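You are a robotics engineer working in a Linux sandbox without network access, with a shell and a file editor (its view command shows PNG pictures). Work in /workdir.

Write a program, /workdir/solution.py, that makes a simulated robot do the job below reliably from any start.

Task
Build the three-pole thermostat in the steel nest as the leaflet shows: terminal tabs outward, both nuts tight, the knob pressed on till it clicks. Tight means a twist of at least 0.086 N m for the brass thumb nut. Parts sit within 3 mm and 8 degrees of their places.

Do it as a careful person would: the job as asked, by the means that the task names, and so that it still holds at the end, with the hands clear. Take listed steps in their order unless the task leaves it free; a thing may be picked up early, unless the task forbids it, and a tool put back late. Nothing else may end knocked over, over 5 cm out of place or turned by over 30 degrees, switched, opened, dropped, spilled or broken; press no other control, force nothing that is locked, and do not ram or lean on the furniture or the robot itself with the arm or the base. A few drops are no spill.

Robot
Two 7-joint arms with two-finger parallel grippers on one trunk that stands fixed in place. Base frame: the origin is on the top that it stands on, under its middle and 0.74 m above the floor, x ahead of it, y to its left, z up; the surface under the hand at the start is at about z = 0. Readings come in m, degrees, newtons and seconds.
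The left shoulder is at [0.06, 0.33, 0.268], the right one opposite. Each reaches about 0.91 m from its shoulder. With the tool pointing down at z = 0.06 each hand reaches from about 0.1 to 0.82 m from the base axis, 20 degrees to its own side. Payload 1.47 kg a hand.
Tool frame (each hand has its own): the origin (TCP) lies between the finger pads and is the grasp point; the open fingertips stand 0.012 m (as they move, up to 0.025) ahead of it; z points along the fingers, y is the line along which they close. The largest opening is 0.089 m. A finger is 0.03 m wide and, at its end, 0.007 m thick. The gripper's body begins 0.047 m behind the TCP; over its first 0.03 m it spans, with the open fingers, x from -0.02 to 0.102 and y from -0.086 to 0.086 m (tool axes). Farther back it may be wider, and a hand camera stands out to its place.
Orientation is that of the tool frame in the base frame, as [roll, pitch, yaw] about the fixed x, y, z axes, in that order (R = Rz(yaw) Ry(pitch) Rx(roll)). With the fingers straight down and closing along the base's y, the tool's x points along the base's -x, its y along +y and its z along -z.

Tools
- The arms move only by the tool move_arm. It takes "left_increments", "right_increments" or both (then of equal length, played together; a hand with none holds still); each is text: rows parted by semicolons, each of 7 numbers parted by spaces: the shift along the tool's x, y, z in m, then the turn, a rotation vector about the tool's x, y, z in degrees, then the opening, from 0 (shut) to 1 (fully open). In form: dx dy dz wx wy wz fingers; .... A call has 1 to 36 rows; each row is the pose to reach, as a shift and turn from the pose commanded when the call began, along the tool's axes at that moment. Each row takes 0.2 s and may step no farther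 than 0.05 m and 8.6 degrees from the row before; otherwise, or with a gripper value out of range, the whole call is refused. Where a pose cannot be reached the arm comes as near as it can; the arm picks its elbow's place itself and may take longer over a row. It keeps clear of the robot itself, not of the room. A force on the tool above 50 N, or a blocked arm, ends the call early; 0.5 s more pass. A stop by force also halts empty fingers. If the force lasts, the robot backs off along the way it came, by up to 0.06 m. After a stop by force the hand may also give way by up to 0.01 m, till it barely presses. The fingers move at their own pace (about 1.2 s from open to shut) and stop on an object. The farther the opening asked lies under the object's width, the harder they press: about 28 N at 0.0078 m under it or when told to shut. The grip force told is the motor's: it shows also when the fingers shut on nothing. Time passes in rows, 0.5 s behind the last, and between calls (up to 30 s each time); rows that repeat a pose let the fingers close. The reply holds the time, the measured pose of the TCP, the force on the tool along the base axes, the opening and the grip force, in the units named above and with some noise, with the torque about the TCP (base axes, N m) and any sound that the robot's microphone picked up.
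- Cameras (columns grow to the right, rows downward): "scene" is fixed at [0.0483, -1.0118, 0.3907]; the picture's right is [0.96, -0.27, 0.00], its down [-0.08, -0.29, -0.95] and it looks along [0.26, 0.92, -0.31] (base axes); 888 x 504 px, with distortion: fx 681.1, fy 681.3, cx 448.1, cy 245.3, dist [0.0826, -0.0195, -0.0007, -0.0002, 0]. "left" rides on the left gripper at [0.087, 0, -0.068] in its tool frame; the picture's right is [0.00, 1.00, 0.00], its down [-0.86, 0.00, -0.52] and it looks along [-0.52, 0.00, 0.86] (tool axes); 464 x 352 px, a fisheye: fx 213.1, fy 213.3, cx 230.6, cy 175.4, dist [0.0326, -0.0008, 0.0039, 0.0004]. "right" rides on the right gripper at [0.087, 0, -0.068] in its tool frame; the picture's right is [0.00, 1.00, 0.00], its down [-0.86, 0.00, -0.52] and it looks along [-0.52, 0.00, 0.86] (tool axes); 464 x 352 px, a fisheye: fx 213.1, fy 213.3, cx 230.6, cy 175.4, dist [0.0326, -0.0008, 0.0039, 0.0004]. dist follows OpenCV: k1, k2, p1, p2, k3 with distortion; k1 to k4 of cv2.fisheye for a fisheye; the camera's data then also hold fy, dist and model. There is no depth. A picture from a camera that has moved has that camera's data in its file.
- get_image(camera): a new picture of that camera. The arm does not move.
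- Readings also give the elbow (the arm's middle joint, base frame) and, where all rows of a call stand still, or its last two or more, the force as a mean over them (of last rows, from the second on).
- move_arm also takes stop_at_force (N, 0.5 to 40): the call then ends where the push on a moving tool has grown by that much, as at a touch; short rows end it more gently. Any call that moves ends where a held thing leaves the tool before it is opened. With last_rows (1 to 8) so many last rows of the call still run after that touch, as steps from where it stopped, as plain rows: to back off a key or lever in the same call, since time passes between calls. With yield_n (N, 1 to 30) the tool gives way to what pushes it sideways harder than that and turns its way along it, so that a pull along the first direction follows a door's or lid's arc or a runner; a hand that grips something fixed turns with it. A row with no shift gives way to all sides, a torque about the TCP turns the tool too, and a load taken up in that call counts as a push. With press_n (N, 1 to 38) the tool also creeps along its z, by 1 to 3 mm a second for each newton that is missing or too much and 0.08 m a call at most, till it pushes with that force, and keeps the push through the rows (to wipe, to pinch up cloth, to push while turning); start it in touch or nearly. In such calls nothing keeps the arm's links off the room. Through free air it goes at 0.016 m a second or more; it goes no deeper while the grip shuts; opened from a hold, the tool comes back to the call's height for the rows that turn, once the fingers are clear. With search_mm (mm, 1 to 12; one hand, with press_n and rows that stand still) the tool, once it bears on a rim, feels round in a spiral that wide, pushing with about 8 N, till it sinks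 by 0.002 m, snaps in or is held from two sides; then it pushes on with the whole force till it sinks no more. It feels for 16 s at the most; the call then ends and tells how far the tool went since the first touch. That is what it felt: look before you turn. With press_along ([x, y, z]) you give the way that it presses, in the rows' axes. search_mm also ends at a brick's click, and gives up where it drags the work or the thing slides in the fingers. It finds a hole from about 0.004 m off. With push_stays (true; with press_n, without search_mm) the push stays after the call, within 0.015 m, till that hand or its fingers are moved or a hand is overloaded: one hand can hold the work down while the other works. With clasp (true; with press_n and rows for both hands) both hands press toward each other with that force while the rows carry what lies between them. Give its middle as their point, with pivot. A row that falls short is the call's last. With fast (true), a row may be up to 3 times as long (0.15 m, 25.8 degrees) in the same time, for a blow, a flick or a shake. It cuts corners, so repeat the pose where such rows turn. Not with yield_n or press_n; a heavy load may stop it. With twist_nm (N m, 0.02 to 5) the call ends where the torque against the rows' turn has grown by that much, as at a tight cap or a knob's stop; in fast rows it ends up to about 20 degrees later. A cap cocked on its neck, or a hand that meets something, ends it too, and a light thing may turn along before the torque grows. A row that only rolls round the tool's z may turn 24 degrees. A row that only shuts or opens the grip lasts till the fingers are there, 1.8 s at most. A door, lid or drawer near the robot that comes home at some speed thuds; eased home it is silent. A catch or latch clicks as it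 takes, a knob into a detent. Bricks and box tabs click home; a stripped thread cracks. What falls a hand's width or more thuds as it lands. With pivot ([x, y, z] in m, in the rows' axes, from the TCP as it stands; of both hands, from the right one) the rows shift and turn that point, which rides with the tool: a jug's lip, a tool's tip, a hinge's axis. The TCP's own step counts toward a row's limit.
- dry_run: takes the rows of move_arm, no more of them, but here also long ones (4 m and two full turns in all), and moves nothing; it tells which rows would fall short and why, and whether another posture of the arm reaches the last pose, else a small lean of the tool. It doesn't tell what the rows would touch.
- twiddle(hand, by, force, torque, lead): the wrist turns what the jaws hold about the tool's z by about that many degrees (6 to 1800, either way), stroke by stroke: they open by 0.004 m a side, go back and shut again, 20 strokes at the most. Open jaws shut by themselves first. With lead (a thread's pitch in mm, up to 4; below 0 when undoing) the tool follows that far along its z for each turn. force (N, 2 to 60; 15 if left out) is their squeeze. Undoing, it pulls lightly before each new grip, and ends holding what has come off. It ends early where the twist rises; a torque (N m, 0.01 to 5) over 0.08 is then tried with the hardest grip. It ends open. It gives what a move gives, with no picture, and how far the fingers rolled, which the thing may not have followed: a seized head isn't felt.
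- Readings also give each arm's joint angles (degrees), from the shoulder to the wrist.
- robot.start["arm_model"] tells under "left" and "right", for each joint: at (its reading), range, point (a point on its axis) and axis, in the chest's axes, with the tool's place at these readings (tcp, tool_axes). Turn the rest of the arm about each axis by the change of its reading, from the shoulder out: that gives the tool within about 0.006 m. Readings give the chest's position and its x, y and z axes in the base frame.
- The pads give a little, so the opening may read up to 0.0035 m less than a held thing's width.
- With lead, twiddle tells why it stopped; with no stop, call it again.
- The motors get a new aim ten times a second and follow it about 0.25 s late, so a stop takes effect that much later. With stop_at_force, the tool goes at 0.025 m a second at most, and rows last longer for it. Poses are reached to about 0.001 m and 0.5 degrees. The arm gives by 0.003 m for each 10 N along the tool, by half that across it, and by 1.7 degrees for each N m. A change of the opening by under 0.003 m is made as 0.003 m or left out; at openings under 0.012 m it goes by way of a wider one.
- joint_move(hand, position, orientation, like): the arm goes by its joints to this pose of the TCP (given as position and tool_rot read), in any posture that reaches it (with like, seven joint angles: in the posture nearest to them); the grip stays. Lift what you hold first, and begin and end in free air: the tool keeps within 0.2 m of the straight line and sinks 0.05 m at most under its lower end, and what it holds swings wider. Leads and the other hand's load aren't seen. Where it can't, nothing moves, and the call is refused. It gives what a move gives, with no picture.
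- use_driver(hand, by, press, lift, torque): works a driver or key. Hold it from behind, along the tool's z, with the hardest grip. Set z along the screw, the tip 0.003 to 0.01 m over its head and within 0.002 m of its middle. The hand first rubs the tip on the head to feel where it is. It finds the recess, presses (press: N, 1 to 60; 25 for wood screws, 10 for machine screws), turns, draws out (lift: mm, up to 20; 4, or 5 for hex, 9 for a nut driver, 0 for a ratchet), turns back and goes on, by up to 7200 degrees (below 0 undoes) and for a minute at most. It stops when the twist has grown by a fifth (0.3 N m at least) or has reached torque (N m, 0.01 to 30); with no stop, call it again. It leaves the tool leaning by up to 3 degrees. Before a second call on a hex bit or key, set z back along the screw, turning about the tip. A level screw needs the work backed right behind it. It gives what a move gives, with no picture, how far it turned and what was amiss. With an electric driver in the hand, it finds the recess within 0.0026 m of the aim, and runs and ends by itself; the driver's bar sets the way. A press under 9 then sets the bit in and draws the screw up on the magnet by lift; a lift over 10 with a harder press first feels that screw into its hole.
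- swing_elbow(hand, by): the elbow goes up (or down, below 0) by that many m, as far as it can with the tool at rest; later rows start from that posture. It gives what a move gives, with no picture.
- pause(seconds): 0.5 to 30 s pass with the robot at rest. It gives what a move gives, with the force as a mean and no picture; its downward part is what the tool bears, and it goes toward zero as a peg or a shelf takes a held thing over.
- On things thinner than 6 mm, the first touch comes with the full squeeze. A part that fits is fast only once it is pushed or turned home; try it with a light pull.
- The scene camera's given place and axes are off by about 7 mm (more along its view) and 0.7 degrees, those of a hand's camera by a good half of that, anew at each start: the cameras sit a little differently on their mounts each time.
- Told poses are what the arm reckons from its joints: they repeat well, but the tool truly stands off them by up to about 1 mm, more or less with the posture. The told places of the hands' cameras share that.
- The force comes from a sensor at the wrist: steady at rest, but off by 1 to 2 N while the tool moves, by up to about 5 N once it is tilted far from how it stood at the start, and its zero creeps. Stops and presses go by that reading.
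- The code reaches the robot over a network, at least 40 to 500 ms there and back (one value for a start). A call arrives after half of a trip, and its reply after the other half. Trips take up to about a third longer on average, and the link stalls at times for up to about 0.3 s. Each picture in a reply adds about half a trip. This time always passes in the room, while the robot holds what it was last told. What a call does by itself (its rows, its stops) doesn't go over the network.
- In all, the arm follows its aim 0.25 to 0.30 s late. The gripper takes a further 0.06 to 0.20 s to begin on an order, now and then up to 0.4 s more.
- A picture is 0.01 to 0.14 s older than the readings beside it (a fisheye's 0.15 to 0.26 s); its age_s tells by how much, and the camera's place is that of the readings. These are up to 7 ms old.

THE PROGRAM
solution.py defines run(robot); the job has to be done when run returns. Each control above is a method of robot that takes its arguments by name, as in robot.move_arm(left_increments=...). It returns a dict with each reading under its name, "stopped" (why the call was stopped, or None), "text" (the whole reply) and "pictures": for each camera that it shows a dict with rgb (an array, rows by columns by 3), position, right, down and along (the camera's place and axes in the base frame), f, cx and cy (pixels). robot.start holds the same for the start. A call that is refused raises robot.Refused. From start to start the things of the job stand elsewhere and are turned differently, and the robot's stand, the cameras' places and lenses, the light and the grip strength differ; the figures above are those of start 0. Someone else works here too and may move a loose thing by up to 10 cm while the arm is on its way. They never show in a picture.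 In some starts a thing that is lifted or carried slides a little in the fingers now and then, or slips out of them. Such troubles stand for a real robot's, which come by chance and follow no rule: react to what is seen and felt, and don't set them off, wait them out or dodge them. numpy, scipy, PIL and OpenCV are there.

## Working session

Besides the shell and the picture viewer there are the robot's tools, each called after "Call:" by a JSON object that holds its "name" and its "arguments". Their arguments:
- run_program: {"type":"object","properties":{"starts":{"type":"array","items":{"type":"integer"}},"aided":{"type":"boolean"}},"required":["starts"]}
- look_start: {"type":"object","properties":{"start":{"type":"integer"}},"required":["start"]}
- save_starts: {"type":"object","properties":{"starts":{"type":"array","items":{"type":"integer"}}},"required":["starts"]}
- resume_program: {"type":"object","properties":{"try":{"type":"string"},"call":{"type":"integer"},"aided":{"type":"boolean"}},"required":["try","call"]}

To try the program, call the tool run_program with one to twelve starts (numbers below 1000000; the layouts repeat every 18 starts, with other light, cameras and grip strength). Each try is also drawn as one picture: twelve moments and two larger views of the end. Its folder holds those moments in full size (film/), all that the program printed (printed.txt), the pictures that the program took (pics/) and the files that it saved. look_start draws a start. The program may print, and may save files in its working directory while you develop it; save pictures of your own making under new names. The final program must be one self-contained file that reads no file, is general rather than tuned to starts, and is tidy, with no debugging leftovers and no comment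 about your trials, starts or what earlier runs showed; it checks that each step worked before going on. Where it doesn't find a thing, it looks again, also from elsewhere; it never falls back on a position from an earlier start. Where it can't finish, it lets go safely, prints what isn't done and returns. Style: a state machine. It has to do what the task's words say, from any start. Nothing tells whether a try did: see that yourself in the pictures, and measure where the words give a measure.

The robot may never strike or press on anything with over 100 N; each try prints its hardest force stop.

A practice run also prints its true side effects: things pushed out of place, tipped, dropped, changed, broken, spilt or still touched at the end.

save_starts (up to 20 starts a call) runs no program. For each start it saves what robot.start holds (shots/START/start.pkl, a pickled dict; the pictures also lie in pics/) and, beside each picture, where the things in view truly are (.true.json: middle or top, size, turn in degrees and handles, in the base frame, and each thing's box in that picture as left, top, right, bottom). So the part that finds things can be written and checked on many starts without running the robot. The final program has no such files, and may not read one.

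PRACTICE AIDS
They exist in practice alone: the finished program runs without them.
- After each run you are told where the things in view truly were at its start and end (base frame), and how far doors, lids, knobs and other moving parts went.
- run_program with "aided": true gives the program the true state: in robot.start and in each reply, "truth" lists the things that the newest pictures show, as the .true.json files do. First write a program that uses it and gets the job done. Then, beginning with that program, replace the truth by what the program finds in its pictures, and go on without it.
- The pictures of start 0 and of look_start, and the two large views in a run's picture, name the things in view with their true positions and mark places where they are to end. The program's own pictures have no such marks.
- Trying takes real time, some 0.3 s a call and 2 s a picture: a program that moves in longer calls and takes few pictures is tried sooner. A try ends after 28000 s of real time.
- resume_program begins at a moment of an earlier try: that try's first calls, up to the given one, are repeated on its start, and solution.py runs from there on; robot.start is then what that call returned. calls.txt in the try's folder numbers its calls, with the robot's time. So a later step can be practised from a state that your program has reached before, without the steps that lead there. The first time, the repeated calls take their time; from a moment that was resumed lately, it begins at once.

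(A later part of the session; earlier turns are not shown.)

Call:
{"name": "run_program", "arguments": {"starts": [2,3,5,6,8,9,11,13,15,16], "aided": true}}

```text
start 2: the program ran to its end; ended at 2465 s after 964 calls; force stops 0; side effects: none; picture: runs/051_start2/film.png
truly, at the start (base frame, m): ceramic switch body middle [0.266, 0.337, 0.036], turned 144.0 degrees; brass terminal middle [0.225, 0.053, 0.013], turned -89.0 degrees; brass terminal middle [0.229, 0.008, 0.013], turned -84.0 degrees; brass terminal middle [0.234, -0.036, 0.013], turned -79.0 degrees; brass terminal middle [0.271, 0.057, 0.013], turned -89.0 degrees; brass terminal middle [0.275, 0.013, 0.013], turned -84.0 degrees; brass terminal middle [0.279, -0.032, 0.013], turned -79.0 degrees; contact bridge middle [0.481, 0.132, 0.02], turned -74.0 degrees; contact bridge middle [0.491, 0.09, 0.02], turned -78.0 degrees; contact bridge middle [0.501, 0.047, 0.02], turned -82.0 degrees; pusher yoke middle [0.286, -0.297, 0.005], turned -143.0 degrees; sensor capsule middle [0.227, -0.144, 0.008], turned -88.0 degrees; spindle bracket middle [0.487, -0.315, 0.016], turned -40.0 degrees; brass thumb nut middle [0.436, -0.108, 0.005], turned 42.0 degrees; brass thumb nut middle [0.336, -0.18, 0.005], turned -59.0 degrees; dial knob middle [0.346, -0.414, 0.01], turned -52.0 degrees
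truly, at the end (base frame, m): ceramic switch body middle [0.38, -0.1, 0.048], turned 90.0 degrees; brass terminal middle [0.404, -0.12, 0.029], turned 90.0 degrees; brass terminal middle [0.355, -0.082, 0.029], turned -90.0 degrees; brass terminal middle [0.403, -0.082, 0.029], turned 90.0 degrees; brass terminal middle [0.356, -0.101, 0.029], turned -89.0 degrees; brass terminal middle [0.404, -0.1, 0.029], turned 90.0 degrees; brass terminal middle [0.356, -0.12, 0.029], turned -90.0 degrees; contact bridge middle [0.379, -0.101, 0.036], turned -90.0 degrees; contact bridge middle [0.379, -0.082, 0.035], turned -90.0 degrees; contact bridge middle [0.38, -0.119, 0.035], turned -90.0 degrees; pusher yoke middle [0.38, -0.1, 0.055], turned -90.0 degrees; sensor capsule middle [0.382, -0.1, 0.064], turned -89.0 degrees; spindle bracket middle [0.379, -0.1, 0.084], turned -90.0 degrees; brass thumb nut middle [0.38, -0.135, 0.081], turned 148.0 degrees; brass thumb nut middle [0.379, -0.065, 0.081], turned -32.0 degrees; dial knob middle [0.379, -0.1, 0.097], turned 87.0 degrees
carry: let go on purpose
carry: let go on purpose
carry: the right hand does not get there
carry: the right hand does not get there
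carry: the right hand does not get there
carry: the right hand does not get there
carry: let go on purpose
carry: let go on purpose
carry: let go on purpose
carry: let go on purpose
carry: let go on purpose
The thermostat is built.

start 3: the program ran to its end; ended at 3574 s after 1511 calls; force stops 0; side effects: none; picture: runs/051_start3/film.png
truly, at the start (base frame, m): ceramic switch body middle [0.839, -0.09, 0.036], turned 129.0 degrees; brass terminal middle [0.643, 0.054, 0.013], turned 166.0 degrees; brass terminal middle [0.6, 0.061, 0.013], turned 171.0 degrees; brass terminal middle [0.556, 0.069, 0.013], turned 176.0 degrees; brass terminal middle [0.635, 0.008, 0.013], turned 166.0 degrees; brass terminal middle [0.592, 0.016, 0.013], turned 171.0 degrees; brass terminal middle [0.548, 0.024, 0.013], turned 176.0 degrees; contact bridge middle [0.598, -0.128, 0.02], turned -147.0 degrees; contact bridge middle [0.56, -0.15, 0.02], turned -151.0 degrees; contact bridge middle [0.522, -0.172, 0.02], turned -155.0 degrees; pusher yoke middle [0.323, 0.164, 0.005], turned -68.0 degrees; sensor capsule middle [0.262, -0.113, 0.008], turned 92.0 degrees; spindle bracket middle [0.245, 0.0, 0.016], turned 6.0 degrees; brass thumb nut middle [0.135, 0.068, 0.005], turned 117.0 degrees; brass thumb nut middle [0.078, -0.217, 0.005], turned -53.0 degrees; dial knob middle [0.158, 0.237, 0.01], turned -149.0 degrees
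truly, at the end (base frame, m): ceramic switch body middle [0.399, -0.03, 0.048], turned 180.0 degrees; brass terminal middle [0.399, -0.054, 0.029], turned 0.0 degrees; brass terminal middle [0.399, -0.006, 0.029], turned 180.0 degrees; brass terminal middle [0.419, -0.054, 0.029], turned 0.0 degrees; brass terminal middle [0.418, -0.005, 0.029], turned -180.0 degrees; brass terminal middle [0.38, -0.054, 0.029], turned 0.0 degrees; brass terminal middle [0.38, -0.006, 0.029], turned -180.0 degrees; contact bridge middle [0.418, -0.029, 0.035], turned -180.0 degrees; contact bridge middle [0.399, -0.03, 0.036], turned -180.0 degrees; contact bridge middle [0.381, -0.03, 0.035], turned 0.0 degrees; pusher yoke middle [0.4, -0.029, 0.055], turned 0.0 degrees; sensor capsule middle [0.4, -0.032, 0.064], turned 180.0 degrees; spindle bracket middle [0.4, -0.03, 0.084], turned 1.0 degrees; brass thumb nut middle [0.364, -0.03, 0.081], turned 82.0 degrees; brass thumb nut middle [0.434, -0.03, 0.081], turned 147.0 degrees; dial knob middle [0.4, -0.03, 0.097], turned 13.0 degrees
carry: let go on purpose
carry: let go on purpose
carry: let go on purpose
carry: let go on purpose
carry: let go on purpose
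carry: stopped (right hand): the held thing left the tool; the commanded pose is now the measured one
carry: let go on purpose
carry: let go on purpose
grasp: the fingers did not get hold of the knob
grasp: the fingers did not get hold of the knob
grasp: the fingers did not get hold of the knob
grasp: the fingers did not get hold of the knob
grasp: the fingers did not get hold of the knob
grasp: the fingers did not get hold of the knob
grasp: the fingers did not get hold of the knob
grasp: the fingers did not get hold of the knob
grasp: the fingers did not get hold of the knob
grasp: the fingers did not get hold of the knob
The thermostat is built.

start 5: the program ran to its end; ended at 3208 s after 1294 calls; force stops 0; side effects: none; picture: runs/051_start5/film.png
truly, at the start (base frame, m): ceramic switch body middle [0.157, -0.187, 0.036], turned 30.0 degrees; brass terminal middle [0.267, -0.093, 0.013], turned 1.0 degrees; brass terminal middle [0.311, -0.089, 0.013], turned 6.0 degrees; brass terminal middle [0.356, -0.085, 0.013], turned 11.0 degrees; brass terminal middle [0.263, -0.047, 0.013], turned 1.0 degrees; brass terminal middle [0.307, -0.043, 0.013], turned 6.0 degrees; brass terminal middle [0.351, -0.039, 0.013], turned 11.0 degrees; contact bridge middle [0.249, 0.144, 0.02], turned 30.0 degrees; contact bridge middle [0.288, 0.165, 0.02], turned 26.0 degrees; contact bridge middle [0.327, 0.185, 0.02], turned 22.0 degrees; pusher yoke middle [0.455, 0.124, 0.005], turned 65.0 degrees; sensor capsule middle [0.54, -0.114, 0.008], turned -56.0 degrees; spindle bracket middle [0.79, 0.02, 0.016], turned 52.0 degrees; brass thumb nut middle [0.79, -0.087, 0.005], turned -128.0 degrees; brass thumb nut middle [0.599, 0.034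, 0.005], turned -89.0 degrees; dial knob middle [0.697, -0.135, 0.01], turned -13.0 degrees
truly, at the end (base frame, m): ceramic switch body middle [0.5, 0.03, 0.048], turned 0.0 degrees; brass terminal middle [0.481, 0.006, 0.029], turned 0.0 degrees; brass terminal middle [0.5, 0.006, 0.029], turned 0.0 degrees; brass terminal middle [0.519, 0.007, 0.029], turned 0.0 degrees; brass terminal middle [0.519, 0.055, 0.029], turned 180.0 degrees; contact bridge middle [0.519, 0.031, 0.035], turned 1.0 degrees; contact bridge middle [0.5, 0.031, 0.036], turned 0.0 degrees; contact bridge middle [0.481, 0.03, 0.035], turned 0.0 degrees; pusher yoke middle [0.5, 0.03, 0.055], turned -179.0 degrees; sensor capsule middle [0.501, 0.033, 0.064], turned 1.0 degrees; spindle bracket middle [0.501, 0.031, 0.084], turned 0.0 degrees; brass thumb nut middle [0.465, 0.03, 0.081], turned -137.0 degrees; brass thumb nut middle [0.535, 0.031, 0.081], turned -143.0 degrees; dial knob middle [0.633, -0.052, 0.016], turned -128.0 degrees; bridge tray middle [0.288, 0.165, 0.007], turned 27.0 degrees; leaflet middle [0.618, 0.298, 0.133], turned 1.0 degrees
carry: let go on purpose
carry: let go on purpose
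carry: let go on purpose
set_down: the place for the bridge is not free
set_down: the place for the bridge is not free
carry: let go on purpose
carry: let go on purpose
carry: let go on purpose
carry: let go on purpose
grasp: the fingers did not get hold of the knob
grasp: the fingers did not get hold of the knob
The thermostat is built.

start 6: the program ran to its end; ended at 3114 s after 1138 calls; force stops 0; side effects: none; picture: runs/051_start6/film.png
truly, at the start (base frame, m): ceramic switch body middle [0.474, -0.125, 0.036], turned 63.0 degrees; brass terminal middle [0.227, 0.11, 0.013], turned -131.0 degrees; brass terminal middle [0.2, 0.075, 0.013], turned -126.0 degrees; brass terminal middle [0.174, 0.039, 0.013], turned -121.0 degrees; brass terminal middle [0.264, 0.083, 0.013], turned -131.0 degrees; brass terminal middle [0.237, 0.047, 0.013], turned -126.0 degrees; brass terminal middle [0.21, 0.012, 0.013], turned -121.0 degrees; contact bridge middle [0.4, 0.075, 0.02], turned -65.0 degrees; contact bridge middle [0.416, 0.034, 0.02], turned -69.0 degrees; contact bridge middle [0.432, -0.007, 0.02], turned -73.0 degrees; pusher yoke middle [0.527, -0.571, 0.005], turned 1.0 degrees; sensor capsule middle [0.503, -0.392, 0.008], turned -79.0 degrees; spindle bracket middle [0.173, -0.442, 0.016], turned 24.0 degrees; brass thumb nut middle [0.396, -0.264, 0.005], turned -45.0 degrees; brass thumb nut middle [0.293, -0.371, 0.005], turned -34.0 degrees; dial knob middle [0.34, -0.311, 0.01], turned 10.0 degrees
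truly, at the end (base frame, m): ceramic switch body middle [0.38, -0.15, 0.048], turned 90.0 degrees; brass terminal middle [0.356, -0.15, 0.029], turned -89.0 degrees; brass terminal middle [0.404, -0.149, 0.029], turned 90.0 degrees; brass terminal middle [0.356, -0.131, 0.029], turned -90.0 degrees; brass terminal middle [0.404, -0.171, 0.031], turned 90.0 degrees; brass terminal middle [0.356, -0.168, 0.029], turned -90.0 degrees; contact bridge middle [0.38, -0.168, 0.035], turned -90.0 degrees; contact bridge middle [0.38, -0.149, 0.036], turned -90.0 degrees; contact bridge middle [0.38, -0.13, 0.035], turned 91.0 degrees; pusher yoke middle [0.379, -0.149, 0.055], turned 91.0 degrees; sensor capsule middle [0.381, -0.149, 0.064], turned -89.0 degrees; spindle bracket middle [0.38, -0.15, 0.084], turned 90.0 degrees; brass thumb nut middle [0.38, -0.115, 0.081], turned 100.0 degrees; brass thumb nut middle [0.38, -0.185, 0.081], turned -104.0 degrees; dial knob middle [0.38, -0.15, 0.097], turned -56.0 degrees
carry: let go on purpose
carry: let go on purpose
carry: let go on purpose
carry: let go on purpose
carry: let go on purpose
carry: let go on purpose
carry: let go on purpose
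The thermostat is built.

start 8: the program ran to its end; ended at 1406 s after 739 calls; force stops 0; side effects: none; picture: runs/051_start8/film.png
truly, at the start (base frame, m): ceramic switch body middle [0.251, 0.313, 0.036], turned 69.0 degrees; brass terminal middle [0.223, 0.186, 0.013], turned -94.0 degrees; brass terminal middle [0.223, 0.142, 0.013], turned -89.0 degrees; brass terminal middle [0.223, 0.098, 0.013], turned -84.0 degrees; brass terminal middle [0.269, 0.186, 0.013], turned -94.0 degrees; brass terminal middle [0.269, 0.142, 0.013], turned -89.0 degrees; brass terminal middle [0.269, 0.098, 0.013], turned -84.0 degrees; contact bridge middle [0.465, 0.111, 0.02], turned -97.0 degrees; contact bridge middle [0.457, 0.068, 0.02], turned -101.0 degrees; contact bridge middle [0.449, 0.025, 0.02], turned -105.0 degrees; pusher yoke middle [0.193, -0.062, 0.005], turned -11.0 degrees; sensor capsule middle [0.44, -0.123, 0.008], turned 165.0 degrees; spindle bracket middle [0.078, -0.126, 0.016], turned -127.0 degrees; brass thumb nut middle [0.381, -0.47, 0.005], turned -69.0 degrees; brass thumb nut middle [0.281, -0.355, 0.005], turned -170.0 degrees; dial knob middle [0.386, -0.304, 0.01], turned -157.0 degrees
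truly, at the end (base frame, m): ceramic switch body middle [0.33, -0.1, 0.048], turned 90.0 degrees; brass terminal middle [0.354, -0.101, 0.029], turned 90.0 degrees; brass terminal middle [0.306, -0.082, 0.029], turned -90.0 degrees; brass terminal middle [0.355, -0.082, 0.029], turned 90.0 degrees; brass terminal middle [0.306, -0.101, 0.029], turned -90.0 degrees; brass terminal middle [0.354, -0.119, 0.029], turned 90.0 degrees; brass terminal middle [0.306, -0.12, 0.029], turned -89.0 degrees; contact bridge middle [0.465, 0.111, 0.02], turned -97.0 degrees; contact bridge middle [0.489, 0.298, 0.016], turned -102.0 degrees; contact bridge middle [0.332, -0.089, 0.033], turned -43.0 degrees; pusher yoke middle [0.193, -0.062, 0.005], turned -11.0 degrees; sensor capsule middle [0.44, -0.123, 0.008], turned 165.0 degrees; spindle bracket middle [0.078, -0.126, 0.016], turned -127.0 degrees; brass thumb nut middle [0.381, -0.47, 0.005], turned -69.0 degrees; brass thumb nut middle [0.281, -0.355, 0.005], turned -170.0 degrees; dial knob middle [0.386, -0.304, 0.01], turned -157.0 degrees
carry: let go on purpose
grasp: the fingers did not get hold of the terminal
carry: let go on purpose
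grasp: the fingers did not get hold of the terminal
carry: let go on purpose
Not done: bridge 1, bridge 2, bridge 3, yoke, capsule, bracket, nut 1, nut 2, knob

start 9: the program crashed; ended at 3656 s after 1422 calls; force stops 0; side effects: none; picture: runs/051_start9/film.png
truly, at the start (base frame, m): ceramic switch body middle [0.327, 0.418, 0.036], turned -55.0 degrees; brass terminal middle [0.261, 0.274, 0.013], turned -101.0 degrees; brass terminal middle [0.255, 0.23, 0.013], turned -96.0 degrees; brass terminal middle [0.25, 0.186, 0.013], turned -91.0 degrees; brass terminal middle [0.306, 0.268, 0.013], turned -101.0 degrees; brass terminal middle [0.301, 0.224, 0.013], turned -96.0 degrees; brass terminal middle [0.295, 0.18, 0.013], turned -91.0 degrees; contact bridge middle [0.582, 0.242, 0.02], turned -95.0 degrees; contact bridge middle [0.576, 0.199, 0.02], turned -99.0 degrees; contact bridge middle [0.57, 0.155, 0.02], turned -103.0 degrees; pusher yoke middle [0.258, 0.014, 0.005], turned 126.0 degrees; sensor capsule middle [0.35, -0.15, 0.008], turned -137.0 degrees; spindle bracket middle [0.521, -0.143, 0.016], turned 34.0 degrees; brass thumb nut middle [0.254, -0.341, 0.005], turned -17.0 degrees; brass thumb nut middle [0.442, -0.271, 0.005], turned 130.0 degrees; dial knob middle [0.377, 0.092, 0.01], turned 179.0 degrees
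truly, at the end (base frame, m): ceramic switch body middle [0.38, 0.0, 0.048], turned -90.0 degrees; brass terminal middle [0.404, 0.0, 0.029], turned 90.0 degrees; brass terminal middle [0.404, -0.019, 0.029], turned 90.0 degrees; brass terminal middle [0.503, 0.039, 0.005], turned 136.0 degrees; contact bridge middle [0.38, 0.019, 0.035], turned -90.0 degrees; pusher yoke middle [0.38, 0.0, 0.055], turned 90.0 degrees; sensor capsule middle [0.381, 0.0, 0.064], turned -89.0 degrees; spindle bracket middle [0.38, 0.0, 0.084], turned 90.0 degrees; brass thumb nut middle [0.38, 0.035, 0.081], turned -171.0 degrees; brass thumb nut middle [0.38, -0.035, 0.081], turned 148.0 degrees; dial knob middle [0.409, 0.082, 0.016], turned -79.0 degrees; terminal tray middle [0.278, 0.227, 0.007], turned -97.0 degrees; bridge tray middle [0.576, 0.199, 0.007], turned -98.0 degrees; leaflet middle [0.713, -0.124, 0.133], turned -86.0 degrees
 fingers did not get hold of the nut
carry: let go on purpose
carry: stopped in row 9 (left hand): the held thing left the tool; the commanded pose is now the measured one
carry: let go on purpose
grasp: the fingers did not get hold of the knob
grasp: the fingers did not get hold of the knob
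grasp: the fingers did not get hold of the knob
grasp: the fingers did not get hold of the knob
grasp: the fingers did not get hold of the knob
grasp: the fingers did not get hold of the knob
Traceback (most recent call last):
  File "solution.py", line 2501, in run
    job.run(job.orient)
    ~~~~~~~^^^^^^^^^^^^
  File "solution.py", line 2026, in run
    state = state()
  File "solution.py", line 2151, in approach
    self.bring(arm, drawn_back(tool, rise), plan.opening)
    ~~~~~~~~~~^^^^^^^^^^^^^^^^^^^^^^^^^^^^^^^^^^^^^^^^^^^
  File "solution.py", line 2043, in bring
    self.park(self.bench.other(arm))
    ~~~~~~~~~^^^^^^^^^^^^^^^^^^^^^^^
  File "solution.py", line 2038, in park
    self.bench.space(arm, travelling=True).travel(arm.chain.forward(arm.rest), FULL_OPENING)
    ~~~~~~~~~~~~~~~~~~~~~~~~~~~~~~~~~~~~~~~~~~~~~^^^^^^^^^^^^^^^^^^^^^^^^^^^^^^^^^^^^^^^^^^^
  File "solution.py", line 1368, in travel
    arm.go(route[0])
    ~~~~~~^^^^^^^^^^
  File "solution.py", line 1119, in go
    self.move(line(self.aim, target, CARRYING_STEP if self.load else FREE_STEP))
    ~~~~~~~~~^^^^^^^^^^^^^^^^^^^^^^^^^^^^^^^^^^^^^^^^^^^^^^^^^^^^^^^^^^^^^^^^^^^
  File "solution.py", line 1114, in move
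    stopped = self.follow(poses + poses[-1:] * 2)
  File "solution.py", line 1093, in follow
    stopped = self.link.call("move_arm", **{f"{self.name}_increments": text}, **options)
  File "solution.py", line 1020, in call
    log_call(self, control, arguments)  #dev
    ~~~~~~~~^^^^^^^^^^^^^^^^^^^^^^^^^^
  File "solution.py", line 176, in log_call
    guard()
    ~~~~~^^
  File "solution.py", line 174, in guard
    if DEV['file'] is not None and (time.time()-DEV['t0']>DEV.get('most',2700) or time.process_time()-DEV.get("cpu",0)>200): raise RuntimeError('practice time guard')
                                                                                                                             ^^^^^^^^^^^^^^^^^^^^^^^^^^^^^^^^^^^^^^^^^
RuntimeError: practice time guard

start 11: the program crashed; ended at 2190 s after 716 calls; force stops 0; side effects: tp bridge1 is still touched; picture: runs/051_start11/film.png
truly, at the start (base frame, m): ceramic switch body middle [0.271, 0.311, 0.036], turned 81.0 degrees; brass terminal middle [0.143, 0.109, 0.013], turned -86.0 degrees; brass terminal middle [0.149, 0.065, 0.013], turned -81.0 degrees; brass terminal middle [0.155, 0.021, 0.013], turned -76.0 degrees; brass terminal middle [0.188, 0.115, 0.013], turned -86.0 degrees; brass terminal middle [0.194, 0.071, 0.013], turned -81.0 degrees; brass terminal middle [0.2, 0.027, 0.013], turned -76.0 degrees; contact bridge middle [0.419, 0.173, 0.02], turned -113.0 degrees; contact bridge middle [0.4, 0.134, 0.02], turned -117.0 degrees; contact bridge middle [0.38, 0.094, 0.02], turned -121.0 degrees; pusher yoke middle [0.162, -0.066, 0.005], turned -22.0 degrees; sensor capsule middle [0.483, -0.415, 0.008], turned -137.0 degrees; spindle bracket middle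 [0.431, -0.085, 0.016], turned -3.0 degrees; brass thumb nut middle [0.418, -0.163, 0.005], turned -73.0 degrees; brass thumb nut middle [0.154, -0.455, 0.005], turned 43.0 degrees; dial knob middle [0.235, -0.154, 0.01], turned 51.0 degrees
truly, at the end (base frame, m): ceramic switch body middle [0.33, -0.05, 0.048], turned 90.0 degrees; brass terminal middle [0.355, -0.049, 0.029], turned 90.0 degrees; brass terminal middle [0.327, -0.034, 0.031], turned -90.0 degrees; brass terminal middle [0.355, -0.03, 0.029], turned 90.0 degrees; brass terminal middle [0.355, -0.068, 0.029], turned 91.0 degrees; brass terminal middle [0.306, -0.031, 0.029], turned -91.0 degrees; brass terminal middle [0.306, -0.069, 0.029], turned -90.0 degrees; contact bridge middle [0.419, 0.173, 0.02], turned -113.0 degrees; contact bridge middle [0.399, 0.134, 0.019], turned -118.0 degrees; contact bridge middle [0.38, 0.094, 0.02], turned -121.0 degrees; pusher yoke middle [0.162, -0.066, 0.005], turned -22.0 degrees; sensor capsule middle [0.483, -0.415, 0.008], turned -137.0 degrees; spindle bracket middle [0.431, -0.085, 0.016], turned -3.0 degrees; dial knob middle [0.235, -0.154, 0.01], turned 51.0 degrees; bridge tray middle [0.4, 0.134, 0.007], turned -116.0 degrees; terminal tray middle [0.171, 0.068, 0.007], turned -82.0 degrees
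carry: let go on purpose
carry: let go on purpose
Traceback (most recent call last):
  File "solution.py", line 2501, in run
    job.run(job.orient)
    ~~~~~~~^^^^^^^^^^^^
  File "solution.py", line 2026, in run
    state = state()
  File "solution.py", line 2181, in drag
    arm.feel(raised(plan.thing.pose @ plan.hold, -3), 3, step=3)
    ~~~~~~~~^^^^^^^^^^^^^^^^^^^^^^^^^^^^^^^^^^^^^^^^^^^^^^^^^^^^
  File "solution.py", line 1123, in feel
    return self.follow(line(self.aim, target, step) + [target], stop_at_force=force) is not None
           ~~~~~~~~~~~^^^^^^^^^^^^^^^^^^^^^^^^^^^^^^^^^^^^^^^^^^^^^^^^^^^^^^^^^^^^^^
  File "solution.py", line 1093, in follow
    stopped = self.link.call("move_arm", **{f"{self.name}_increments": text}, **options)
  File "solution.py", line 1020, in call
    log_call(self, control, arguments)  #dev
    ~~~~~~~~^^^^^^^^^^^^^^^^^^^^^^^^^^
  File "solution.py", line 176, in log_call
    guard()
    ~~~~~^^
  File "solution.py", line 174, in guard
    if DEV['file'] is not None and (time.time()-DEV['t0']>DEV.get('most',2700) or time.process_time()-DEV.get("cpu",0)>200): raise RuntimeError('practice time guard')
                                                                                                                             ^^^^^^^^^^^^^^^^^^^^^^^^^^^^^^^^^^^^^^^^^
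RuntimeError: practice time guard

start 13: the program ran to its end; ended at 2660 s after 1038 calls; force stops 0; side effects: none; picture: runs/051_start13/film.png
truly, at the start (base frame, m): ceramic switch body middle [0.629, 0.371, 0.036], turned 1.0 degrees; brass terminal middle [0.283, 0.254, 0.013], turned -130.0 degrees; brass terminal middle [0.257, 0.218, 0.013], turned -125.0 degrees; brass terminal middle [0.23, 0.183, 0.013], turned -120.0 degrees; brass terminal middle [0.32, 0.227, 0.013], turned -130.0 degrees; brass terminal middle [0.294, 0.191, 0.013], turned -125.0 degrees; brass terminal middle [0.267, 0.155, 0.013], turned -120.0 degrees; contact bridge middle [0.484, 0.283, 0.02], turned -101.0 degrees; contact bridge middle [0.473, 0.24, 0.02], turned -105.0 degrees; contact bridge middle [0.462, 0.198, 0.02], turned -109.0 degrees; pusher yoke middle [0.473, -0.222, 0.005], turned -137.0 degrees; sensor capsule middle [0.218, -0.186, 0.008], turned -57.0 degrees; spindle bracket middle [0.576, -0.277, 0.016], turned -48.0 degrees; brass thumb nut middle [0.54, -0.056, 0.005], turned 145.0 degrees; brass thumb nut middle [0.502, -0.116, 0.005], turned -151.0 degrees; dial knob middle [0.406, -0.364, 0.01], turned 176.0 degrees
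truly, at the end (base frame, m): ceramic switch body middle [0.38, 0.05, 0.048], turned -90.0 degrees; brass terminal middle [0.404, 0.05, 0.029], turned 90.0 degrees; brass terminal middle [0.357, 0.069, 0.029], turned -90.0 degrees; brass terminal middle [0.356, 0.05, 0.029], turned -90.0 degrees; brass terminal middle [0.356, 0.031, 0.029], turned -90.0 degrees; brass terminal middle [0.405, 0.031, 0.029], turned 90.0 degrees; brass terminal middle [0.405, 0.069, 0.029], turned 90.0 degrees; contact bridge middle [0.38, 0.031, 0.035], turned -91.0 degrees; contact bridge middle [0.381, 0.05, 0.036], turned -90.0 degrees; contact bridge middle [0.381, 0.069, 0.035], turned -90.0 degrees; pusher yoke middle [0.38, 0.05, 0.055], turned -91.0 degrees; sensor capsule middle [0.383, 0.05, 0.064], turned -90.0 degrees; spindle bracket middle [0.38, 0.05, 0.084], turned 90.0 degrees; brass thumb nut middle [0.38, 0.085, 0.081], turned -156.0 degrees; brass thumb nut middle [0.38, 0.015, 0.081], turned -121.0 degrees; dial knob middle [0.38, 0.05, 0.097], turned 172.0 degrees
carry: let go on purpose
carry: let go on purpose
carry: let go on purpose
carry: let go on purpose
carry: let go on purpose
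carry: let go on purpose
carry: stopped in row 12 (right hand): the held thing left the tool; the commanded pose is now the measured one
carry: let go on purpose
The thermostat is built.

start 15: the program crashed; ended at 2204 s after 734 calls; force stops 0; side effects: none; picture: runs/051_start15/film.png
truly, at the start (base frame, m): ceramic switch body middle [0.322, 0.293, 0.036], turned 26.0 degrees; brass terminal middle [0.271, 0.147, 0.013], turned -112.0 degrees; brass terminal middle [0.257, 0.105, 0.013], turned -107.0 degrees; brass terminal middle [0.243, 0.063, 0.013], turned -102.0 degrees; brass terminal middle [0.315, 0.133, 0.013], turned -112.0 degrees; brass terminal middle [0.301, 0.091, 0.013], turned -107.0 degrees; brass terminal middle [0.287, 0.049, 0.013], turned -102.0 degrees; contact bridge middle [0.465, 0.037, 0.02], turned -99.0 degrees; contact bridge middle [0.456, -0.006, 0.02], turned -103.0 degrees; contact bridge middle [0.447, -0.049, 0.02], turned -107.0 degrees; pusher yoke middle [0.365, -0.39, 0.005], turned -10.0 degrees; sensor capsule middle [0.345, -0.277, 0.008], turned -85.0 degrees; spindle bracket middle [0.483, -0.29, 0.016], turned -131.0 degrees; brass thumb nut middle [0.514, -0.58, 0.005], turned -120.0 degrees; brass thumb nut middle [0.592, -0.391, 0.005], turned -170.0 degrees; dial knob middle [0.29, -0.47, 0.01], turned 30.0 degrees
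truly, at the end (base frame, m): ceramic switch body middle [0.38, -0.15, 0.048], turned -90.0 degrees; brass terminal middle [0.403, -0.15, 0.029], turned 90.0 degrees; brass terminal middle [0.404, -0.17, 0.029], turned 90.0 degrees; brass terminal middle [0.403, -0.131, 0.029], turned 90.0 degrees; brass terminal middle [0.35, -0.126, 0.032], turned 159.0 degrees; brass terminal middle [0.356, -0.151, 0.029], turned -89.0 degrees; brass terminal middle [0.356, -0.17, 0.029], turned -90.0 degrees; contact bridge middle [0.375, -0.138, 0.038], turned 114.0 degrees; contact bridge middle [0.38, -0.156, 0.038], turned -90.0 degrees; contact bridge middle [0.379, -0.171, 0.036], turned 90.0 degrees; pusher yoke middle [0.365, -0.39, 0.005], turned -10.0 degrees; sensor capsule middle [0.345, -0.277, 0.008], turned -85.0 degrees; spindle bracket middle [0.483, -0.29, 0.016], turned -131.0 degrees; brass thumb nut middle [0.514, -0.58, 0.005], turned -120.0 degrees; brass thumb nut middle [0.592, -0.391, 0.005], turned -170.0 degrees; dial knob middle [0.29, -0.47, 0.01], turned 30.0 degrees
carry: let go on purpose
carry: let go on purpose
carry: let go on purpose
carry: let go on purpose
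Traceback (most recent call last):
  File "solution.py", line 2501, in run
    job.run(job.orient)
    ~~~~~~~^^^^^^^^^^^^
  File "solution.py", line 2026, in run
    state = state()
  File "solution.py", line 2103, in choose
    self.plan = bench.plan(self.step, crowding) or bench.plan(self.step, due)
                                                   ~~~~~~~~~~^^^^^^^^^^^^^^^^
  File "solution.py", line 1890, in plan
    plans = [plan for plan in plans if plan]
                              ^^^^^
  File "solution.py", line 1967, in plan_to_drag
    cost, joints = space.cost(tool, 0, 50)
                   ~~~~~~~~~~^^^^^^^^^^^^^
  File "solution.py", line 1276, in cost
    joints, cost = self.posture(tool)
                   ~~~~~~~~~~~~^^^^^^
  File "solution.py", line 1254, in posture
    guard()  #dev
    ~~~~~^^
  File "solution.py", line 174, in guard
    if DEV['file'] is not None and (time.time()-DEV['t0']>DEV.get('most',2700) or time.process_time()-DEV.get("cpu",0)>200): raise RuntimeError('practice time guard')
                                                                                                                             ^^^^^^^^^^^^^^^^^^^^^^^^^^^^^^^^^^^^^^^^^
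RuntimeError: practice time guard

start 16: the program crashed; ended at 2734 s after 985 calls; force stops 0; side effects: none; picture: runs/051_start16/film.png
truly, at the start (base frame, m): ceramic switch body middle [0.391, 0.348, 0.036], turned 74.0 degrees; brass terminal middle [0.304, 0.177, 0.013], turned -92.0 degrees; brass terminal middle [0.306, 0.132, 0.013], turned -87.0 degrees; brass terminal middle [0.308, 0.088, 0.013], turned -82.0 degrees; brass terminal middle [0.35, 0.178, 0.013], turned -92.0 degrees; brass terminal middle [0.352, 0.134, 0.013], turned -87.0 degrees; brass terminal middle [0.354, 0.09, 0.013], turned -82.0 degrees; contact bridge middle [0.489, 0.131, 0.02], turned -81.0 degrees; contact bridge middle [0.494, 0.087, 0.02], turned -85.0 degrees; contact bridge middle [0.499, 0.043, 0.02], turned -89.0 degrees; pusher yoke middle [0.189, -0.028, 0.005], turned -1.0 degrees; sensor capsule middle [0.627, -0.371, 0.008], turned 48.0 degrees; spindle bracket middle [0.246, -0.317, 0.016], turned 118.0 degrees; brass thumb nut middle [0.483, -0.21, 0.005], turned -40.0 degrees; brass thumb nut middle [0.404, -0.436, 0.005], turned -168.0 degrees; dial knob middle [0.507, -0.267, 0.01], turned -89.0 degrees
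truly, at the end (base frame, m): 
carry: let go on purpose
carry: let go on purpose
carry: let go on purpose
carry: let go on purpose
approach: the right hand does not get there
carry: let go on purpose
carry: let go on purpose
Traceback (most recent call last):
  File "solution.py", line 2501, in run
    job.run(job.orient)
    ~~~~~~~^^^^^^^^^^^^
  File "solution.py", line 2026, in run
    state = state()
  File "solution.py", line 2151, in approach
    self.bring(arm, drawn_back(tool, rise), plan.opening)
    ~~~~~~~~~~^^^^^^^^^^^^^^^^^^^^^^^^^^^^^^^^^^^^^^^^^^^
  File "solution.py", line 2046, in bring
    self.bench.space(arm, travelling=True).travel(goal, opening)
    ~~~~~~~~~~~~~~~~~~~~~~~~~~~~~~~~~~~~~~~~~~~~~^^^^^^^^^^^^^^^
  File "solution.py", line 1363, in travel
    route, postures = self.route(goal, hand)
                      ~~~~~~~~~~^^^^^^^^^^^^
  File "solution.py", line 1348, in route
    pairs = list(product(self.stops_over(self.arm.aim, hand), self.stops_over(goal, hand)))
                 ~~~~~~~^^^^^^^^^^^^^^^^^^^^^^^^^^^^^^^^^^^^^^^^^^^^^^^^^^^^^^^^^^^^^^^^^^
  File "solution.py", line 1329, in stops_over
    joints = self.posture(stop)[0]
             ~~~~~~~~~~~~^^^^^^
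  File "solution.py", line 1254, in posture
    guard()  #dev
    ~~~~~^^
  File "solution.py", line 174, in guard
    if DEV['file'] is not None and (time.time()-DEV['t0']>DEV.get('most',2700) or time.process_time()-DEV.get("cpu",0)>200): raise RuntimeError('practice time guard')
                                                                                                                             ^^^^^^^^^^^^^^^^^^^^^^^^^^^^^^^^^^^^^^^^^
RuntimeError: practice time guard
```

```bash
cd /workdir/runs; for s in 2 3 5 6 8 9 11 13 15 16; do echo "--- $s"; grep "DONE\|give_up\|DROPPING" 051_start$s/log.txt | awk '/DROPPING/{d=1; print $1,$4,$5,$6; next} d||/give_up/{print; d=0}' | sed "s/'//g; s/  */ /g; s/choose: [0-9]*, //; s/carry: [0-9]*, //; s/, align.*//; s/survey: [0-9]*, //" | cut -c1-130 | paste - - | cut -c1-170; done
```

```text
--- 2
108 terminal 2 source	 135 304.9 DONE terminal 2 {approach: 2, grasp: 2, recover: 1, survey: 1
223 terminal 6 seat	 393 872.9 DONE terminal 6 {approach: 6, grasp: 4, recover: 5, inspect: 4, drag: 1, put_aside: 3, set_down: 2
403 bridge 1 mid	 431 942.9 DONE bridge 1 {approach: 2, grasp: 2, recover: 1, survey: 1
562 bridge 3 source	 685 1555.2 DONE bridge 3 {search: 1, inspect: 6, approach: 9, grasp: 7, set_down: 5, recover: 1, survey: 1
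775 nut 1 mid	 845 2050.7 DONE nut 1 {approach: 2, grasp: 2, recover: 1, inspect: 2
858 nut 2 seat	 916 2362.0 DONE nut 2 {approach: 3, grasp: 3, recover: 1, inspect: 1, set_down: 1
927 knob mid [	 959 2454.1 DONE knob {approach: 2, grasp: 2, recover: 1, survey: 1
--- 3
117 terminal 2 mid	 148 291.3 DONE terminal 2 {approach: 3, grasp: 2, recover: 1, survey: 1
309 terminal 6 source	 399 812.7 DONE terminal 6 {search: 1, inspect: 5, approach: 7, drag: 1, grasp: 5, set_down: 3, recover: 1, survey: 1
410 bridge 1 mid	 473 939.7 DONE bridge 1 {approach: 4, grasp: 3, recover: 1, inspect: 1, set_down: 1
574 bridge 3 seat	 592 1164.6 DONE bridge 3 {search: 2, approach: 3, inspect: 1, grasp: 2, set_down: 1, recover: 1
663 nut 1 mid	 886 2126.2 DONE nut 1 {approach: 7, grasp: 7, recover: 2, inspect: 5, set_down: 4
979 nut 2 source	1027 2570.5 DONE nut 2 {search: 3, inspect: 5, approach: 3, grasp: 3, set_down: 1, recover: 1, survey: 1
1067 knob seat [416.27	1506 3556.2 DONE knob {approach: 16, inspect: 15, grasp: 14, set_down: 2, recover: 11, search: 3, drag: 1
--- 5
138 terminal 2 source	 166 329.3 DONE terminal 2 {approach: 2, grasp: 2, recover: 1, survey: 1
307 terminal 6 source	 409 833.5 DONE terminal 6 {approach: 8, grasp: 5, set_down: 3, inspect: 3, recover: 1, survey: 1
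422 bridge 1 seat	 451 904.9 DONE bridge 1 {approach: 2, grasp: 2, recover: 1, survey: 1
581 bridge 3 source	 691 1391.1 DONE bridge 3 {search: 2, inspect: 6, approach: 9, grasp: 6, set_down: 6, recover: 3, put_aside: 1, survey: 1
775 nut 1 source	 811 1764.0 DONE nut 1 {approach: 2, grasp: 2, recover: 1, survey: 1
845 nut 2 seat	1045 2694.9 DONE nut 2 {approach: 9, grasp: 7, set_down: 5, recover: 1, inspect: 4
1054 knob source [	1290 3201.2 == give_up knob
1290 3201.2 give_up knob {approach: 3, grasp: 3, recover: 3, inspect: 11, search: 17}	
--- 6
89 terminal 2 mid	 177 426.5 DONE terminal 2 {approach: 2, grasp: 2, recover: 1, inspect: 4
308 terminal 6 source	 352 802.9 DONE terminal 6 {approach: 4, grasp: 3, set_down: 1, inspect: 2, recover: 1, survey: 1
362 bridge 1 mid	 402 890.8 DONE bridge 1 {approach: 2, grasp: 2, recover: 1, survey: 1
527 bridge 3 seat	 603 1348.7 DONE bridge 3 {approach: 8, inspect: 5, grasp: 5, set_down: 3, recover: 1, survey: 1
708 nut 1 seat	 788 1921.7 DONE nut 1 {approach: 3, grasp: 3, recover: 1, inspect: 2, set_down: 1
816 nut 2 source	1038 2894.9 DONE nut 2 {approach: 6, grasp: 6, set_down: 4, recover: 1, inspect: 7
1048 knob source [	1132 3098.0 DONE knob {approach: 2, grasp: 2, recover: 1, inspect: 2
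--- 8
123 terminal 2 source	 151 309.9 DONE terminal 2 {approach: 2, grasp: 2, recover: 1, survey: 1
251 terminal 6 seat	 404 858.1 DONE terminal 6 {approach: 6, grasp: 5, recover: 3, inspect: 5, set_down: 1
417 bridge 1 seat	 725 1374.3 == give_up bridge 1
 725 1374.3 give_up bridge 1 {approach: 5, grasp: 3, recover: 1, inspect: 2	
--- 9
94 terminal 2 mid	 133 265.1 DONE terminal 2 {approach: 2, grasp: 2, recover: 1, survey: 1
296 terminal 6 source	 385 808.8 DONE terminal 6 {search: 1, inspect: 6, approach: 6, drag: 1, grasp: 4, set_down: 2, recover: 1, survey: 1
395 bridge 1 mid	 441 915.9 DONE bridge 1 {approach: 3, grasp: 2, recover: 1, inspect: 1
485 bridge 3 seat	 788 1702.7 DONE bridge 3 {approach: 12, grasp: 8, recover: 5, inspect: 9, search: 5, set_down: 4, put_aside: 1
1020 nut 2 source	1179 3115.2 DONE nut 2 {approach: 9, grasp: 8, recover: 3, inspect: 3, set_down: 4
1209 knob source [376.41	
--- 11
110 terminal 2 mid	 137 280.7 DONE terminal 2 {approach: 2, grasp: 2, recover: 1, survey: 1
426 terminal 6 seat	 674 1926.9 == give_up terminal 6
 674 1926.9 give_up terminal 6 {approach: 10, grasp: 6, set_down: 5, inspect: 18, recover: 1, search: 17}	
--- 13
111 terminal 2 seat	 144 292.2 DONE terminal 2 {approach: 3, grasp: 2, recover: 1, survey: 1
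295 terminal 6 mid	 370 769.4 DONE terminal 6 {search: 2, inspect: 4, approach: 5, grasp: 5, set_down: 3, recover: 1, survey: 1
383 bridge 1 seat	 412 845.4 DONE bridge 1 {approach: 2, grasp: 2, recover: 1, survey: 1
537 bridge 3 source	 584 1200.5 DONE bridge 3 {search: 1, inspect: 4, approach: 6, grasp: 4, set_down: 2, recover: 1, survey: 1
663 nut 1 mid	 701 1571.4 DONE nut 1 {approach: 2, grasp: 2, recover: 1, survey: 1
713 nut 2 mid	 971 2519.0 DONE nut 2 {approach: 6, grasp: 5, recover: 2, inspect: 9, set_down: 2
985 knob seat [363.41	1032 2646.8 DONE knob {approach: 2, grasp: 2, recover: 1, inspect: 1
--- 15
96 terminal 2 mid	 154 359.1 DONE terminal 2 {approach: 2, grasp: 2, recover: 1, inspect: 2
264 terminal 6 seat	 387 920.6 DONE terminal 6 {approach: 7, drag: 1, inspect: 5, grasp: 4, recover: 1, set_down: 2
410 bridge 1 mid	 460 1075.7 DONE bridge 1 {approach: 4, inspect: 2, grasp: 2, recover: 1, survey: 1
565 bridge 3 seat	
--- 16
102 terminal 2 seat	 208 516.4 DONE terminal 2 {approach: 5, grasp: 3, recover: 1, inspect: 4, set_down: 1
297 terminal 6 seat	 387 897.9 DONE terminal 6 {approach: 4, grasp: 3, recover: 1, inspect: 3, set_down: 1
400 bridge 1 seat	 443 1012.8 DONE bridge 1 {approach: 3, grasp: 2, recover: 1, inspect: 1
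619 bridge 3 mid	 761 1764.4 DONE bridge 3 {approach: 10, search: 2, inspect: 8, grasp: 6, set_down: 4, recover: 2, survey: 2
858 nut 1 mid	 910 2271.3 DONE nut 1 {approach: 2, grasp: 2, recover: 1, inspect: 1
920 nut 2 mid	
```

```bash
cd /workdir/runs; n=$(grep -n "DROPPING knob" 051_start5/log.txt | cut -d: -f1); tail -n +$n 051_start5/log.txt | grep "studied\|TROUBLE\|plan \|width\|held\|push\|seated\|touch\|== click\|snap\|lies" | sed 's/array//; s/  */ /g' | cut -c1-190
```

```text
1056 2718.1 TROUBLE let go on purpose
1073 2755.7 studied [563.25 -7.05 14.01] 3 ('knob(538,15,-1|0.28)', 16.0, ([537.57, 12.77, 28.29]))
1088 2789.8 studied [622.21 -43.21 -1. ] 3 ('knob(625,-48,64|0.77)', 106.0, ([631.96, -51.64, 15.04]))
1088 2789.8 plan right knob*(625,-48,64|0.77) (40.3, 0, 0.0, 0.0) 49.30 cost 96.03 None [ 576.32 -101.95 5.58 2.11 -22.74 -159.42] leans -20.00 70.00
1091 2796.7 lies [-0.05 0.33 -0. 0. 0. -0.18] 0.82 89
1095 2804.8 width 36.70 tool off [ 0.12 0.01 0.15 0. -0.1 0.01]
1095 2804.8 TROUBLE the fingers did not get hold of the knob
1113 2839.3 studied [570.49 22.96 7.17] 3 ('knob(557,22,-131|0.20)', 102.0, ([550.41, 27.2 , 25.38]))
1127 2869.4 studied [625.3 -47.17 -1. ] 3 ('knob(627,-49,124|0.35)', 166.0, ([629.2 , -49.67, 11.33]))
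1160 2936.0 studied [634.04 -61.3 -1. ] 3 ('knob(625,-48,65|0.85)', 107.0, ([632.15, -51.62, 15.05]))
1160 2936.0 plan right knob*(625,-48,65|0.85) (40.3, 0, 0.0, 0.0) 49.30 cost 130.48 None [ 577.05 -104.59 12.07 4.84 -51.37 -152.88] leans -0.00 70.00
1164 2948.1 lies [-0.07 0.25 -0. 0. 0. -0.6 ] 0.80 84
1168 2955.7 width 36.70 tool off [-0.35 -0.32 -0.23 -0.2 0. 0.01]
1168 2955.7 TROUBLE the fingers did not get hold of the knob
1185 2988.7 studied [568.67 24.11 7. ] 3 ('knob(537,33,-125|0.26)', 85.0, ([543.84, 27.41, 27.51]))
1200 3019.8 studied [628.88 -48.22 -1. ] 3 ('knob(628,-49,99|0.34)', 168.0, ([628.93, -49.71, 11.56]))
1220 3059.9 studied [501.37 -17.06 4.17] 3 ('knob(481,2,-0|0.00)', 7.0, ([481.46, 0.8 , 9.46]))
1236 3092.8 studied [635. -63.45 -1. ] 3 ('knob(627,-49,124|0.35)', 168.0, ([628.91, -49.38, 11.41]))
1250 3125.8 studied [520.12 47.77 42.44] 3 ('knob(506,38,-45|0.31)', 106.0, ([500.19, 32.4 , 59.53]))
1280 3186.4 studied [549.21 56.53 76.9 ] 3 ('knob(565,44,9|0.26)', 99.0, ([566.76, 36.04, 93.45]))
```

```bash
cd /workdir/runs; for s in 9 11 15 16; do grep "picture" 051_start$s/log.txt | tail -1; done; for s in 3 9; do echo "--- $s"; n=$(grep -n "DROPPING knob" 051_start$s/log.txt | cut -d: -f1); tail -n +$n 051_start$s/log.txt | grep "studied\|plan \|width" | sed 's/array//; s/  */ /g; s/ tool off.*//; s/, 0, 0.0, 0.0//; s/None \[.*leans/leans/; s/, (\[.*//' | awk '{$2=""; print}' | cut -c1-110 | grep -v "|0\.[0-4]" | head -30; done; cat ../dev/space.py | head -0; grep -n "def pinches" -B32 -A48 ../dev/steps.py
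```

```text
1421 3648.6       picture 216_inspect wall 4188 cpu 650
 715 2162.0       picture 128_approach wall 4144 cpu 1628
 734 2203.4       picture 122_search wall 4106 cpu 1553
 985 2733.9       picture 139_inspect wall 3798 cpu 864
--- 3
1096  studied [ 269.56 -165.39 -1. ] 3 ('knob(275,-173,-177|0.68)', 106.0
1096  plan left knob*(275,-173,-177|0.68) (40.3) 49.30 cost 96.43 leans -30.00 60.00
1104  width 36.80
1127  studied [ 275.67 -175.25 -1. ] 3 ('knob(276,-173,177|0.78)', 107.0
1127  plan right knob*(276,-173,177|0.78) (40.3) 49.30 cost 95.09 leans -30.00 60.00
1135  width 36.80
1151  studied [ 275.23 -173.85 -1. ] 3 ('knob(275,-173,-179|0.77)', 107.0
1151  plan right knob*(275,-173,-179|0.77) (40.3) 49.30 cost 115.99 leans -10.00 70.00
1158  width 36.80
1174  studied [ 274.64 -170.5 -1. ] 3 ('knob(275,-173,-179|0.79)', 106.0
1174  plan right knob*(275,-173,-179|0.79) (40.3) 49.30 cost 126.45 leans 50.00 -30.00
1183  width 36.80
1200  studied [ 275.52 -163.69 -1. ] 3 ('knob(275,-172,-178|0.85)', 107.0
1200  plan right knob*(275,-172,-178|0.85) (40.3) 49.30 cost 137.21 leans 70.00 -15.00
1210  width 36.80
1229  studied [ 275.46 -164.34 -1. ] 3 ('knob(276,-173,-178|0.75)', 107.0
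1229  plan left knob*(276,-173,-178|0.75) (40.3) 49.30 cost 143.21 leans 40.00 -35.00
1242  width 36.80
1270  studied [ 276.34 -164.7 -1. ] 3 ('knob(276,-173,179|0.74)', 107.0
1270  plan left knob*(276,-173,179|0.74) (40.3) 49.30 cost 149.03 leans -10.00 70.00
1286  width 36.80
1309  studied [ 275.96 -170.14 -1. ] 3 ('knob(276,-172,177|0.78)', 107.0
1309  plan right knob*(276,-172,177|0.78) (40.3) 49.30 cost 463.38 leans 0.00 0.00
1318  width 36.80
1334  studied [ 276.23 -162.6 -1. ] 3 ('knob(276,-172,-173|0.87)', 107.0
1334  plan right knob*(276,-172,-173|0.87) (40.3) 49.30 cost 477.00 leans 20.00 20.00
1343  width 36.80
1360  studied [ 277.33 -163.59 -1. ] 3 ('knob(276,-172,-172|0.86)', 107.0
1360  plan left knob*(276,-172,-172|0.86) (40.3) 49.30 cost 483.26 leans 10.00 10.00
1376  width 36.80
--- 9
1229  studied [399.73 74.95 -1. ] 3 ('knob(414,89,-47|0.78)', 108.0
1243  plan left knob*(414,89,-47|0.78) (40.3) 49.30 cost 466.08 leans 10.00 10.00
1251  width 36.90
1268  studied [406.38 78.91 -1. ] 3 ('knob(414,89,-46|0.87)', 107.0
1268  plan left knob*(414,89,-46|0.87) (40.3) 49.30 cost 464.16 leans 0.00 -0.00
1276  width 36.90
1294  studied [406.24 78.76 -1. ] 3 ('knob(414,89,-47|0.84)', 107.0
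1294  plan left knob*(414,89,-47|0.84) (40.3) 49.30 cost 470.00 leans -20.00 -20.00
1302  width 36.90
1320  studied [397.96 76.39 -1. ] 3 ('knob(414,89,-44|0.82)', 106.0
1329  plan left knob*(414,89,-44|0.82) (40.3) 49.30 cost 472.49 leans 30.00 30.00
1336  width 36.90
1353  studied [406.11 78.28 -1. ] 3 ('knob(414,89,-48|0.86)', 107.0
1353  plan left knob*(414,89,-48|0.86) (40.3) 49.30 cost 475.67 leans 20.00 20.00
1362  width 36.90
1381  studied [405.95 78.74 -1. ] 3 ('knob(414,89,-43|0.82)', 107.0
1395  plan left knob*(414,89,-43|0.82) (40.3) 49.30 cost 479.30 leans 50.00 50.00
1404  width 36.90
1421  studied [405.6 78.24 -1. ] 3 ('knob(415,88,-40|0.87)', 107.0
1421  plan right knob*(415,88,-40|0.87) (40.3) 49.30 cost 486.20 leans -10.00 -10.00
42-def tool_for(grip, yaw, lean=0.0):
43-    """The tool's pose in the part's frame. A leaning finger takes the part with its lower corner."""
44-    height, shift = grip.tip + 5.5 * abs(np.sin(np.radians(lean))), 0 if lean else grip.shift
45-    tip = pointing_down(grip.x * X + shift * rot(Z, yaw % 180) @ X + height * Z, yaw, lean)
46-    return tip @ frame((11 * np.sign(lean), 0, -fingertip(grip.width)))
47-
48-
49-def jaw_faces(solid):
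50-    """The pairs of faces by which a solid can be pinched: a frame with y across them, and the half sizes in it."""
51-    if solid.shape == "box":
52-        return [(np.roll(solid.pose[:3, :3], k, axis=1), np.roll(solid.half, k)) for k in range(3)]
53-    R, (radius, _, half_height) = solid.pose[:3, :3], solid.half
54-    level = np.degrees(np.arctan2(R[2, 1], R[2, 0]))
55-    sides = [(R @ rot(Z, level + turn), np.array([2.5, radius, half_height])) for turn in (0, 45, 90, 135)]
56-    return sides + [(R @ rot(X, 90.0), np.array([0.7 * radius, half_height, 0.7 * radius]))]
57-
58-
59-def releases(thing, tool):
60-    """How the part may be put down out of this grip, as (cost, tool's rotation): upright, less tilted or as it is."""
61-    leans, yaw, options = range(-45, 76, 5), yaw_of(tool @ frame(rotation=rot(X, 180.0))), []
62-    tools = [pointing_down((0, 0, 0), yaw, lean) for lean in leans]
63-    poses = [turned @ inv(tool) @ thing.pose for turned in tools]
64-    ends = ndimage.maximum_filter1d(thing.kind.settled(poses), 3)
65-    for lean, turned, pose, end in list(zip(leans, tools, poses, ends))[1:-1]:
66-        change, fall = apart(tool, turned)[1], abs(tilt_of(pose) - end)
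67-        if end <= max(0, tilt_of(thing.pose) - 30) and fall < (40 if thing.kind.small else 56):
68-            options.append((1.5 * fall + (80 + end / 2) * (end > 0) + max(0, lean - 55), turned))
69-        elif change < 2.6 or lean == 0:
70-            options.append((NO_GAIN + change, turned))
71-    return options
72-
73-
74:def pinches(thing, obstacles, floor, slack):
75-    """Grips on a fallen part: their cost, the tool's pose, the width and the part's rotation when it is put down."""
76-    shifts = np.array(list(product(range(-20, 21), [0], range(-10, 17))), float)
77-    bulk, *rest = [solid for solid in thing.solids if solid.half.min() > 0.2]
78-    for (R, half), side, lean in product(jaw_faces(bulk), SIDES, range(-40, 71, 10)):
79-        across, width = side * R[:, 1], 2 * half[1]
80-        if abs(across[2]) > 0.65 or not 5 < width < FULL_OPENING - 2.5:
81-            continue
82-        across = unit(across * (1, 1, abs(across[2]) > 0.12))
83-        down = unit(across[2] * across - Z)
84-        axes = np.stack([np.cross(across, down), across, down], 1)
85-        tip = frame(bulk.pose[:3, 3], rotation=axes @ rot(Y, lean))
86-        opening = min(width + slack, FULL_OPENING)
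87-        tool, hand = tip @ frame((0, 0, -fingertip(width))), hand_volume(opening)
88-        face = (square_grid(0, 4, 2 / 9)[..., [0, 2, 1]] * half).reshape(-1, 3) @ R.T @ tip[:3, :3] - shifts[:, None]
89-        area = 4 * half[0] * half[2]
90-        bite = area * np.clip(np.minimum(14 - abs(face[..., 0]), -1 - face[..., 2]) / 2, 0, 1).mean(1)
91-        bite *= (1 - np.linalg.norm(shifts - 5 * Z, axis=1) / 200) / min(20, 0.7 * area)
92-        bite[lowest(placed(hand, tool)) + shifts @ tool[2, :3] < floor + 0.5] = 0
93-        own = surface(rest, 2.0)
94-        own = own[abs(apply(inv(tool), own)[:, 1]) > width / 2 + 0.5]
95-        own = np.concatenate([own + k * down for k in (0, 4, 8)])
96-        for solids, points in ((hand_volume(width)[:6], own), (hand[:6], obstacles),
97-                               (knuckle_model(opening), thing.cloud[::3])):
98-            points = apply(inv(tool), points[gaps(placed(solids, tool), points, 28) < 28])
99-            usable = np.flatnonzero(bite >= 1)
100-            room = gaps(solids, (points - shifts[usable, None]).reshape(-1, 3), 1).reshape(len(usable), len(points))
101-            bite[usable[room.min(1, initial=1) < 0.8]] = 0
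102-        for cost, turned in releases(thing, tool):
103-            below = apply(turned @ inv(tool), thing.cloud)[:, 2].min() + 0.5 - lowest(placed(hand, turned))
104-            bites = np.where(shifts @ turned[2, :3] > below, bite, 0)
105-            if bites.max() >= 1:
106-                cost += abs(lean) / 4 + 60 * abs(across[2]) + 60 / min(bites.max(), 3)
107-                yield cost, tool @ frame(shifts[np.argmax(bites)]), width, (turned @ inv(tool) @ thing.pose)[:3, :3]
108-
109-
110-def can_gain(thing):
111-    """Whether a fallen part could be brought nearer to upright if it had room all round."""
112-    return any(cost < NO_GAIN for cost, *_ in pinches(thing, np.zeros((0, 3)), 0, 9))
113-
114-
115-STEPS = leaflet_steps()
116-
117-
118-def step_for(kind):
119-    return next(step for step in STEPS if step.kind is kind)
```

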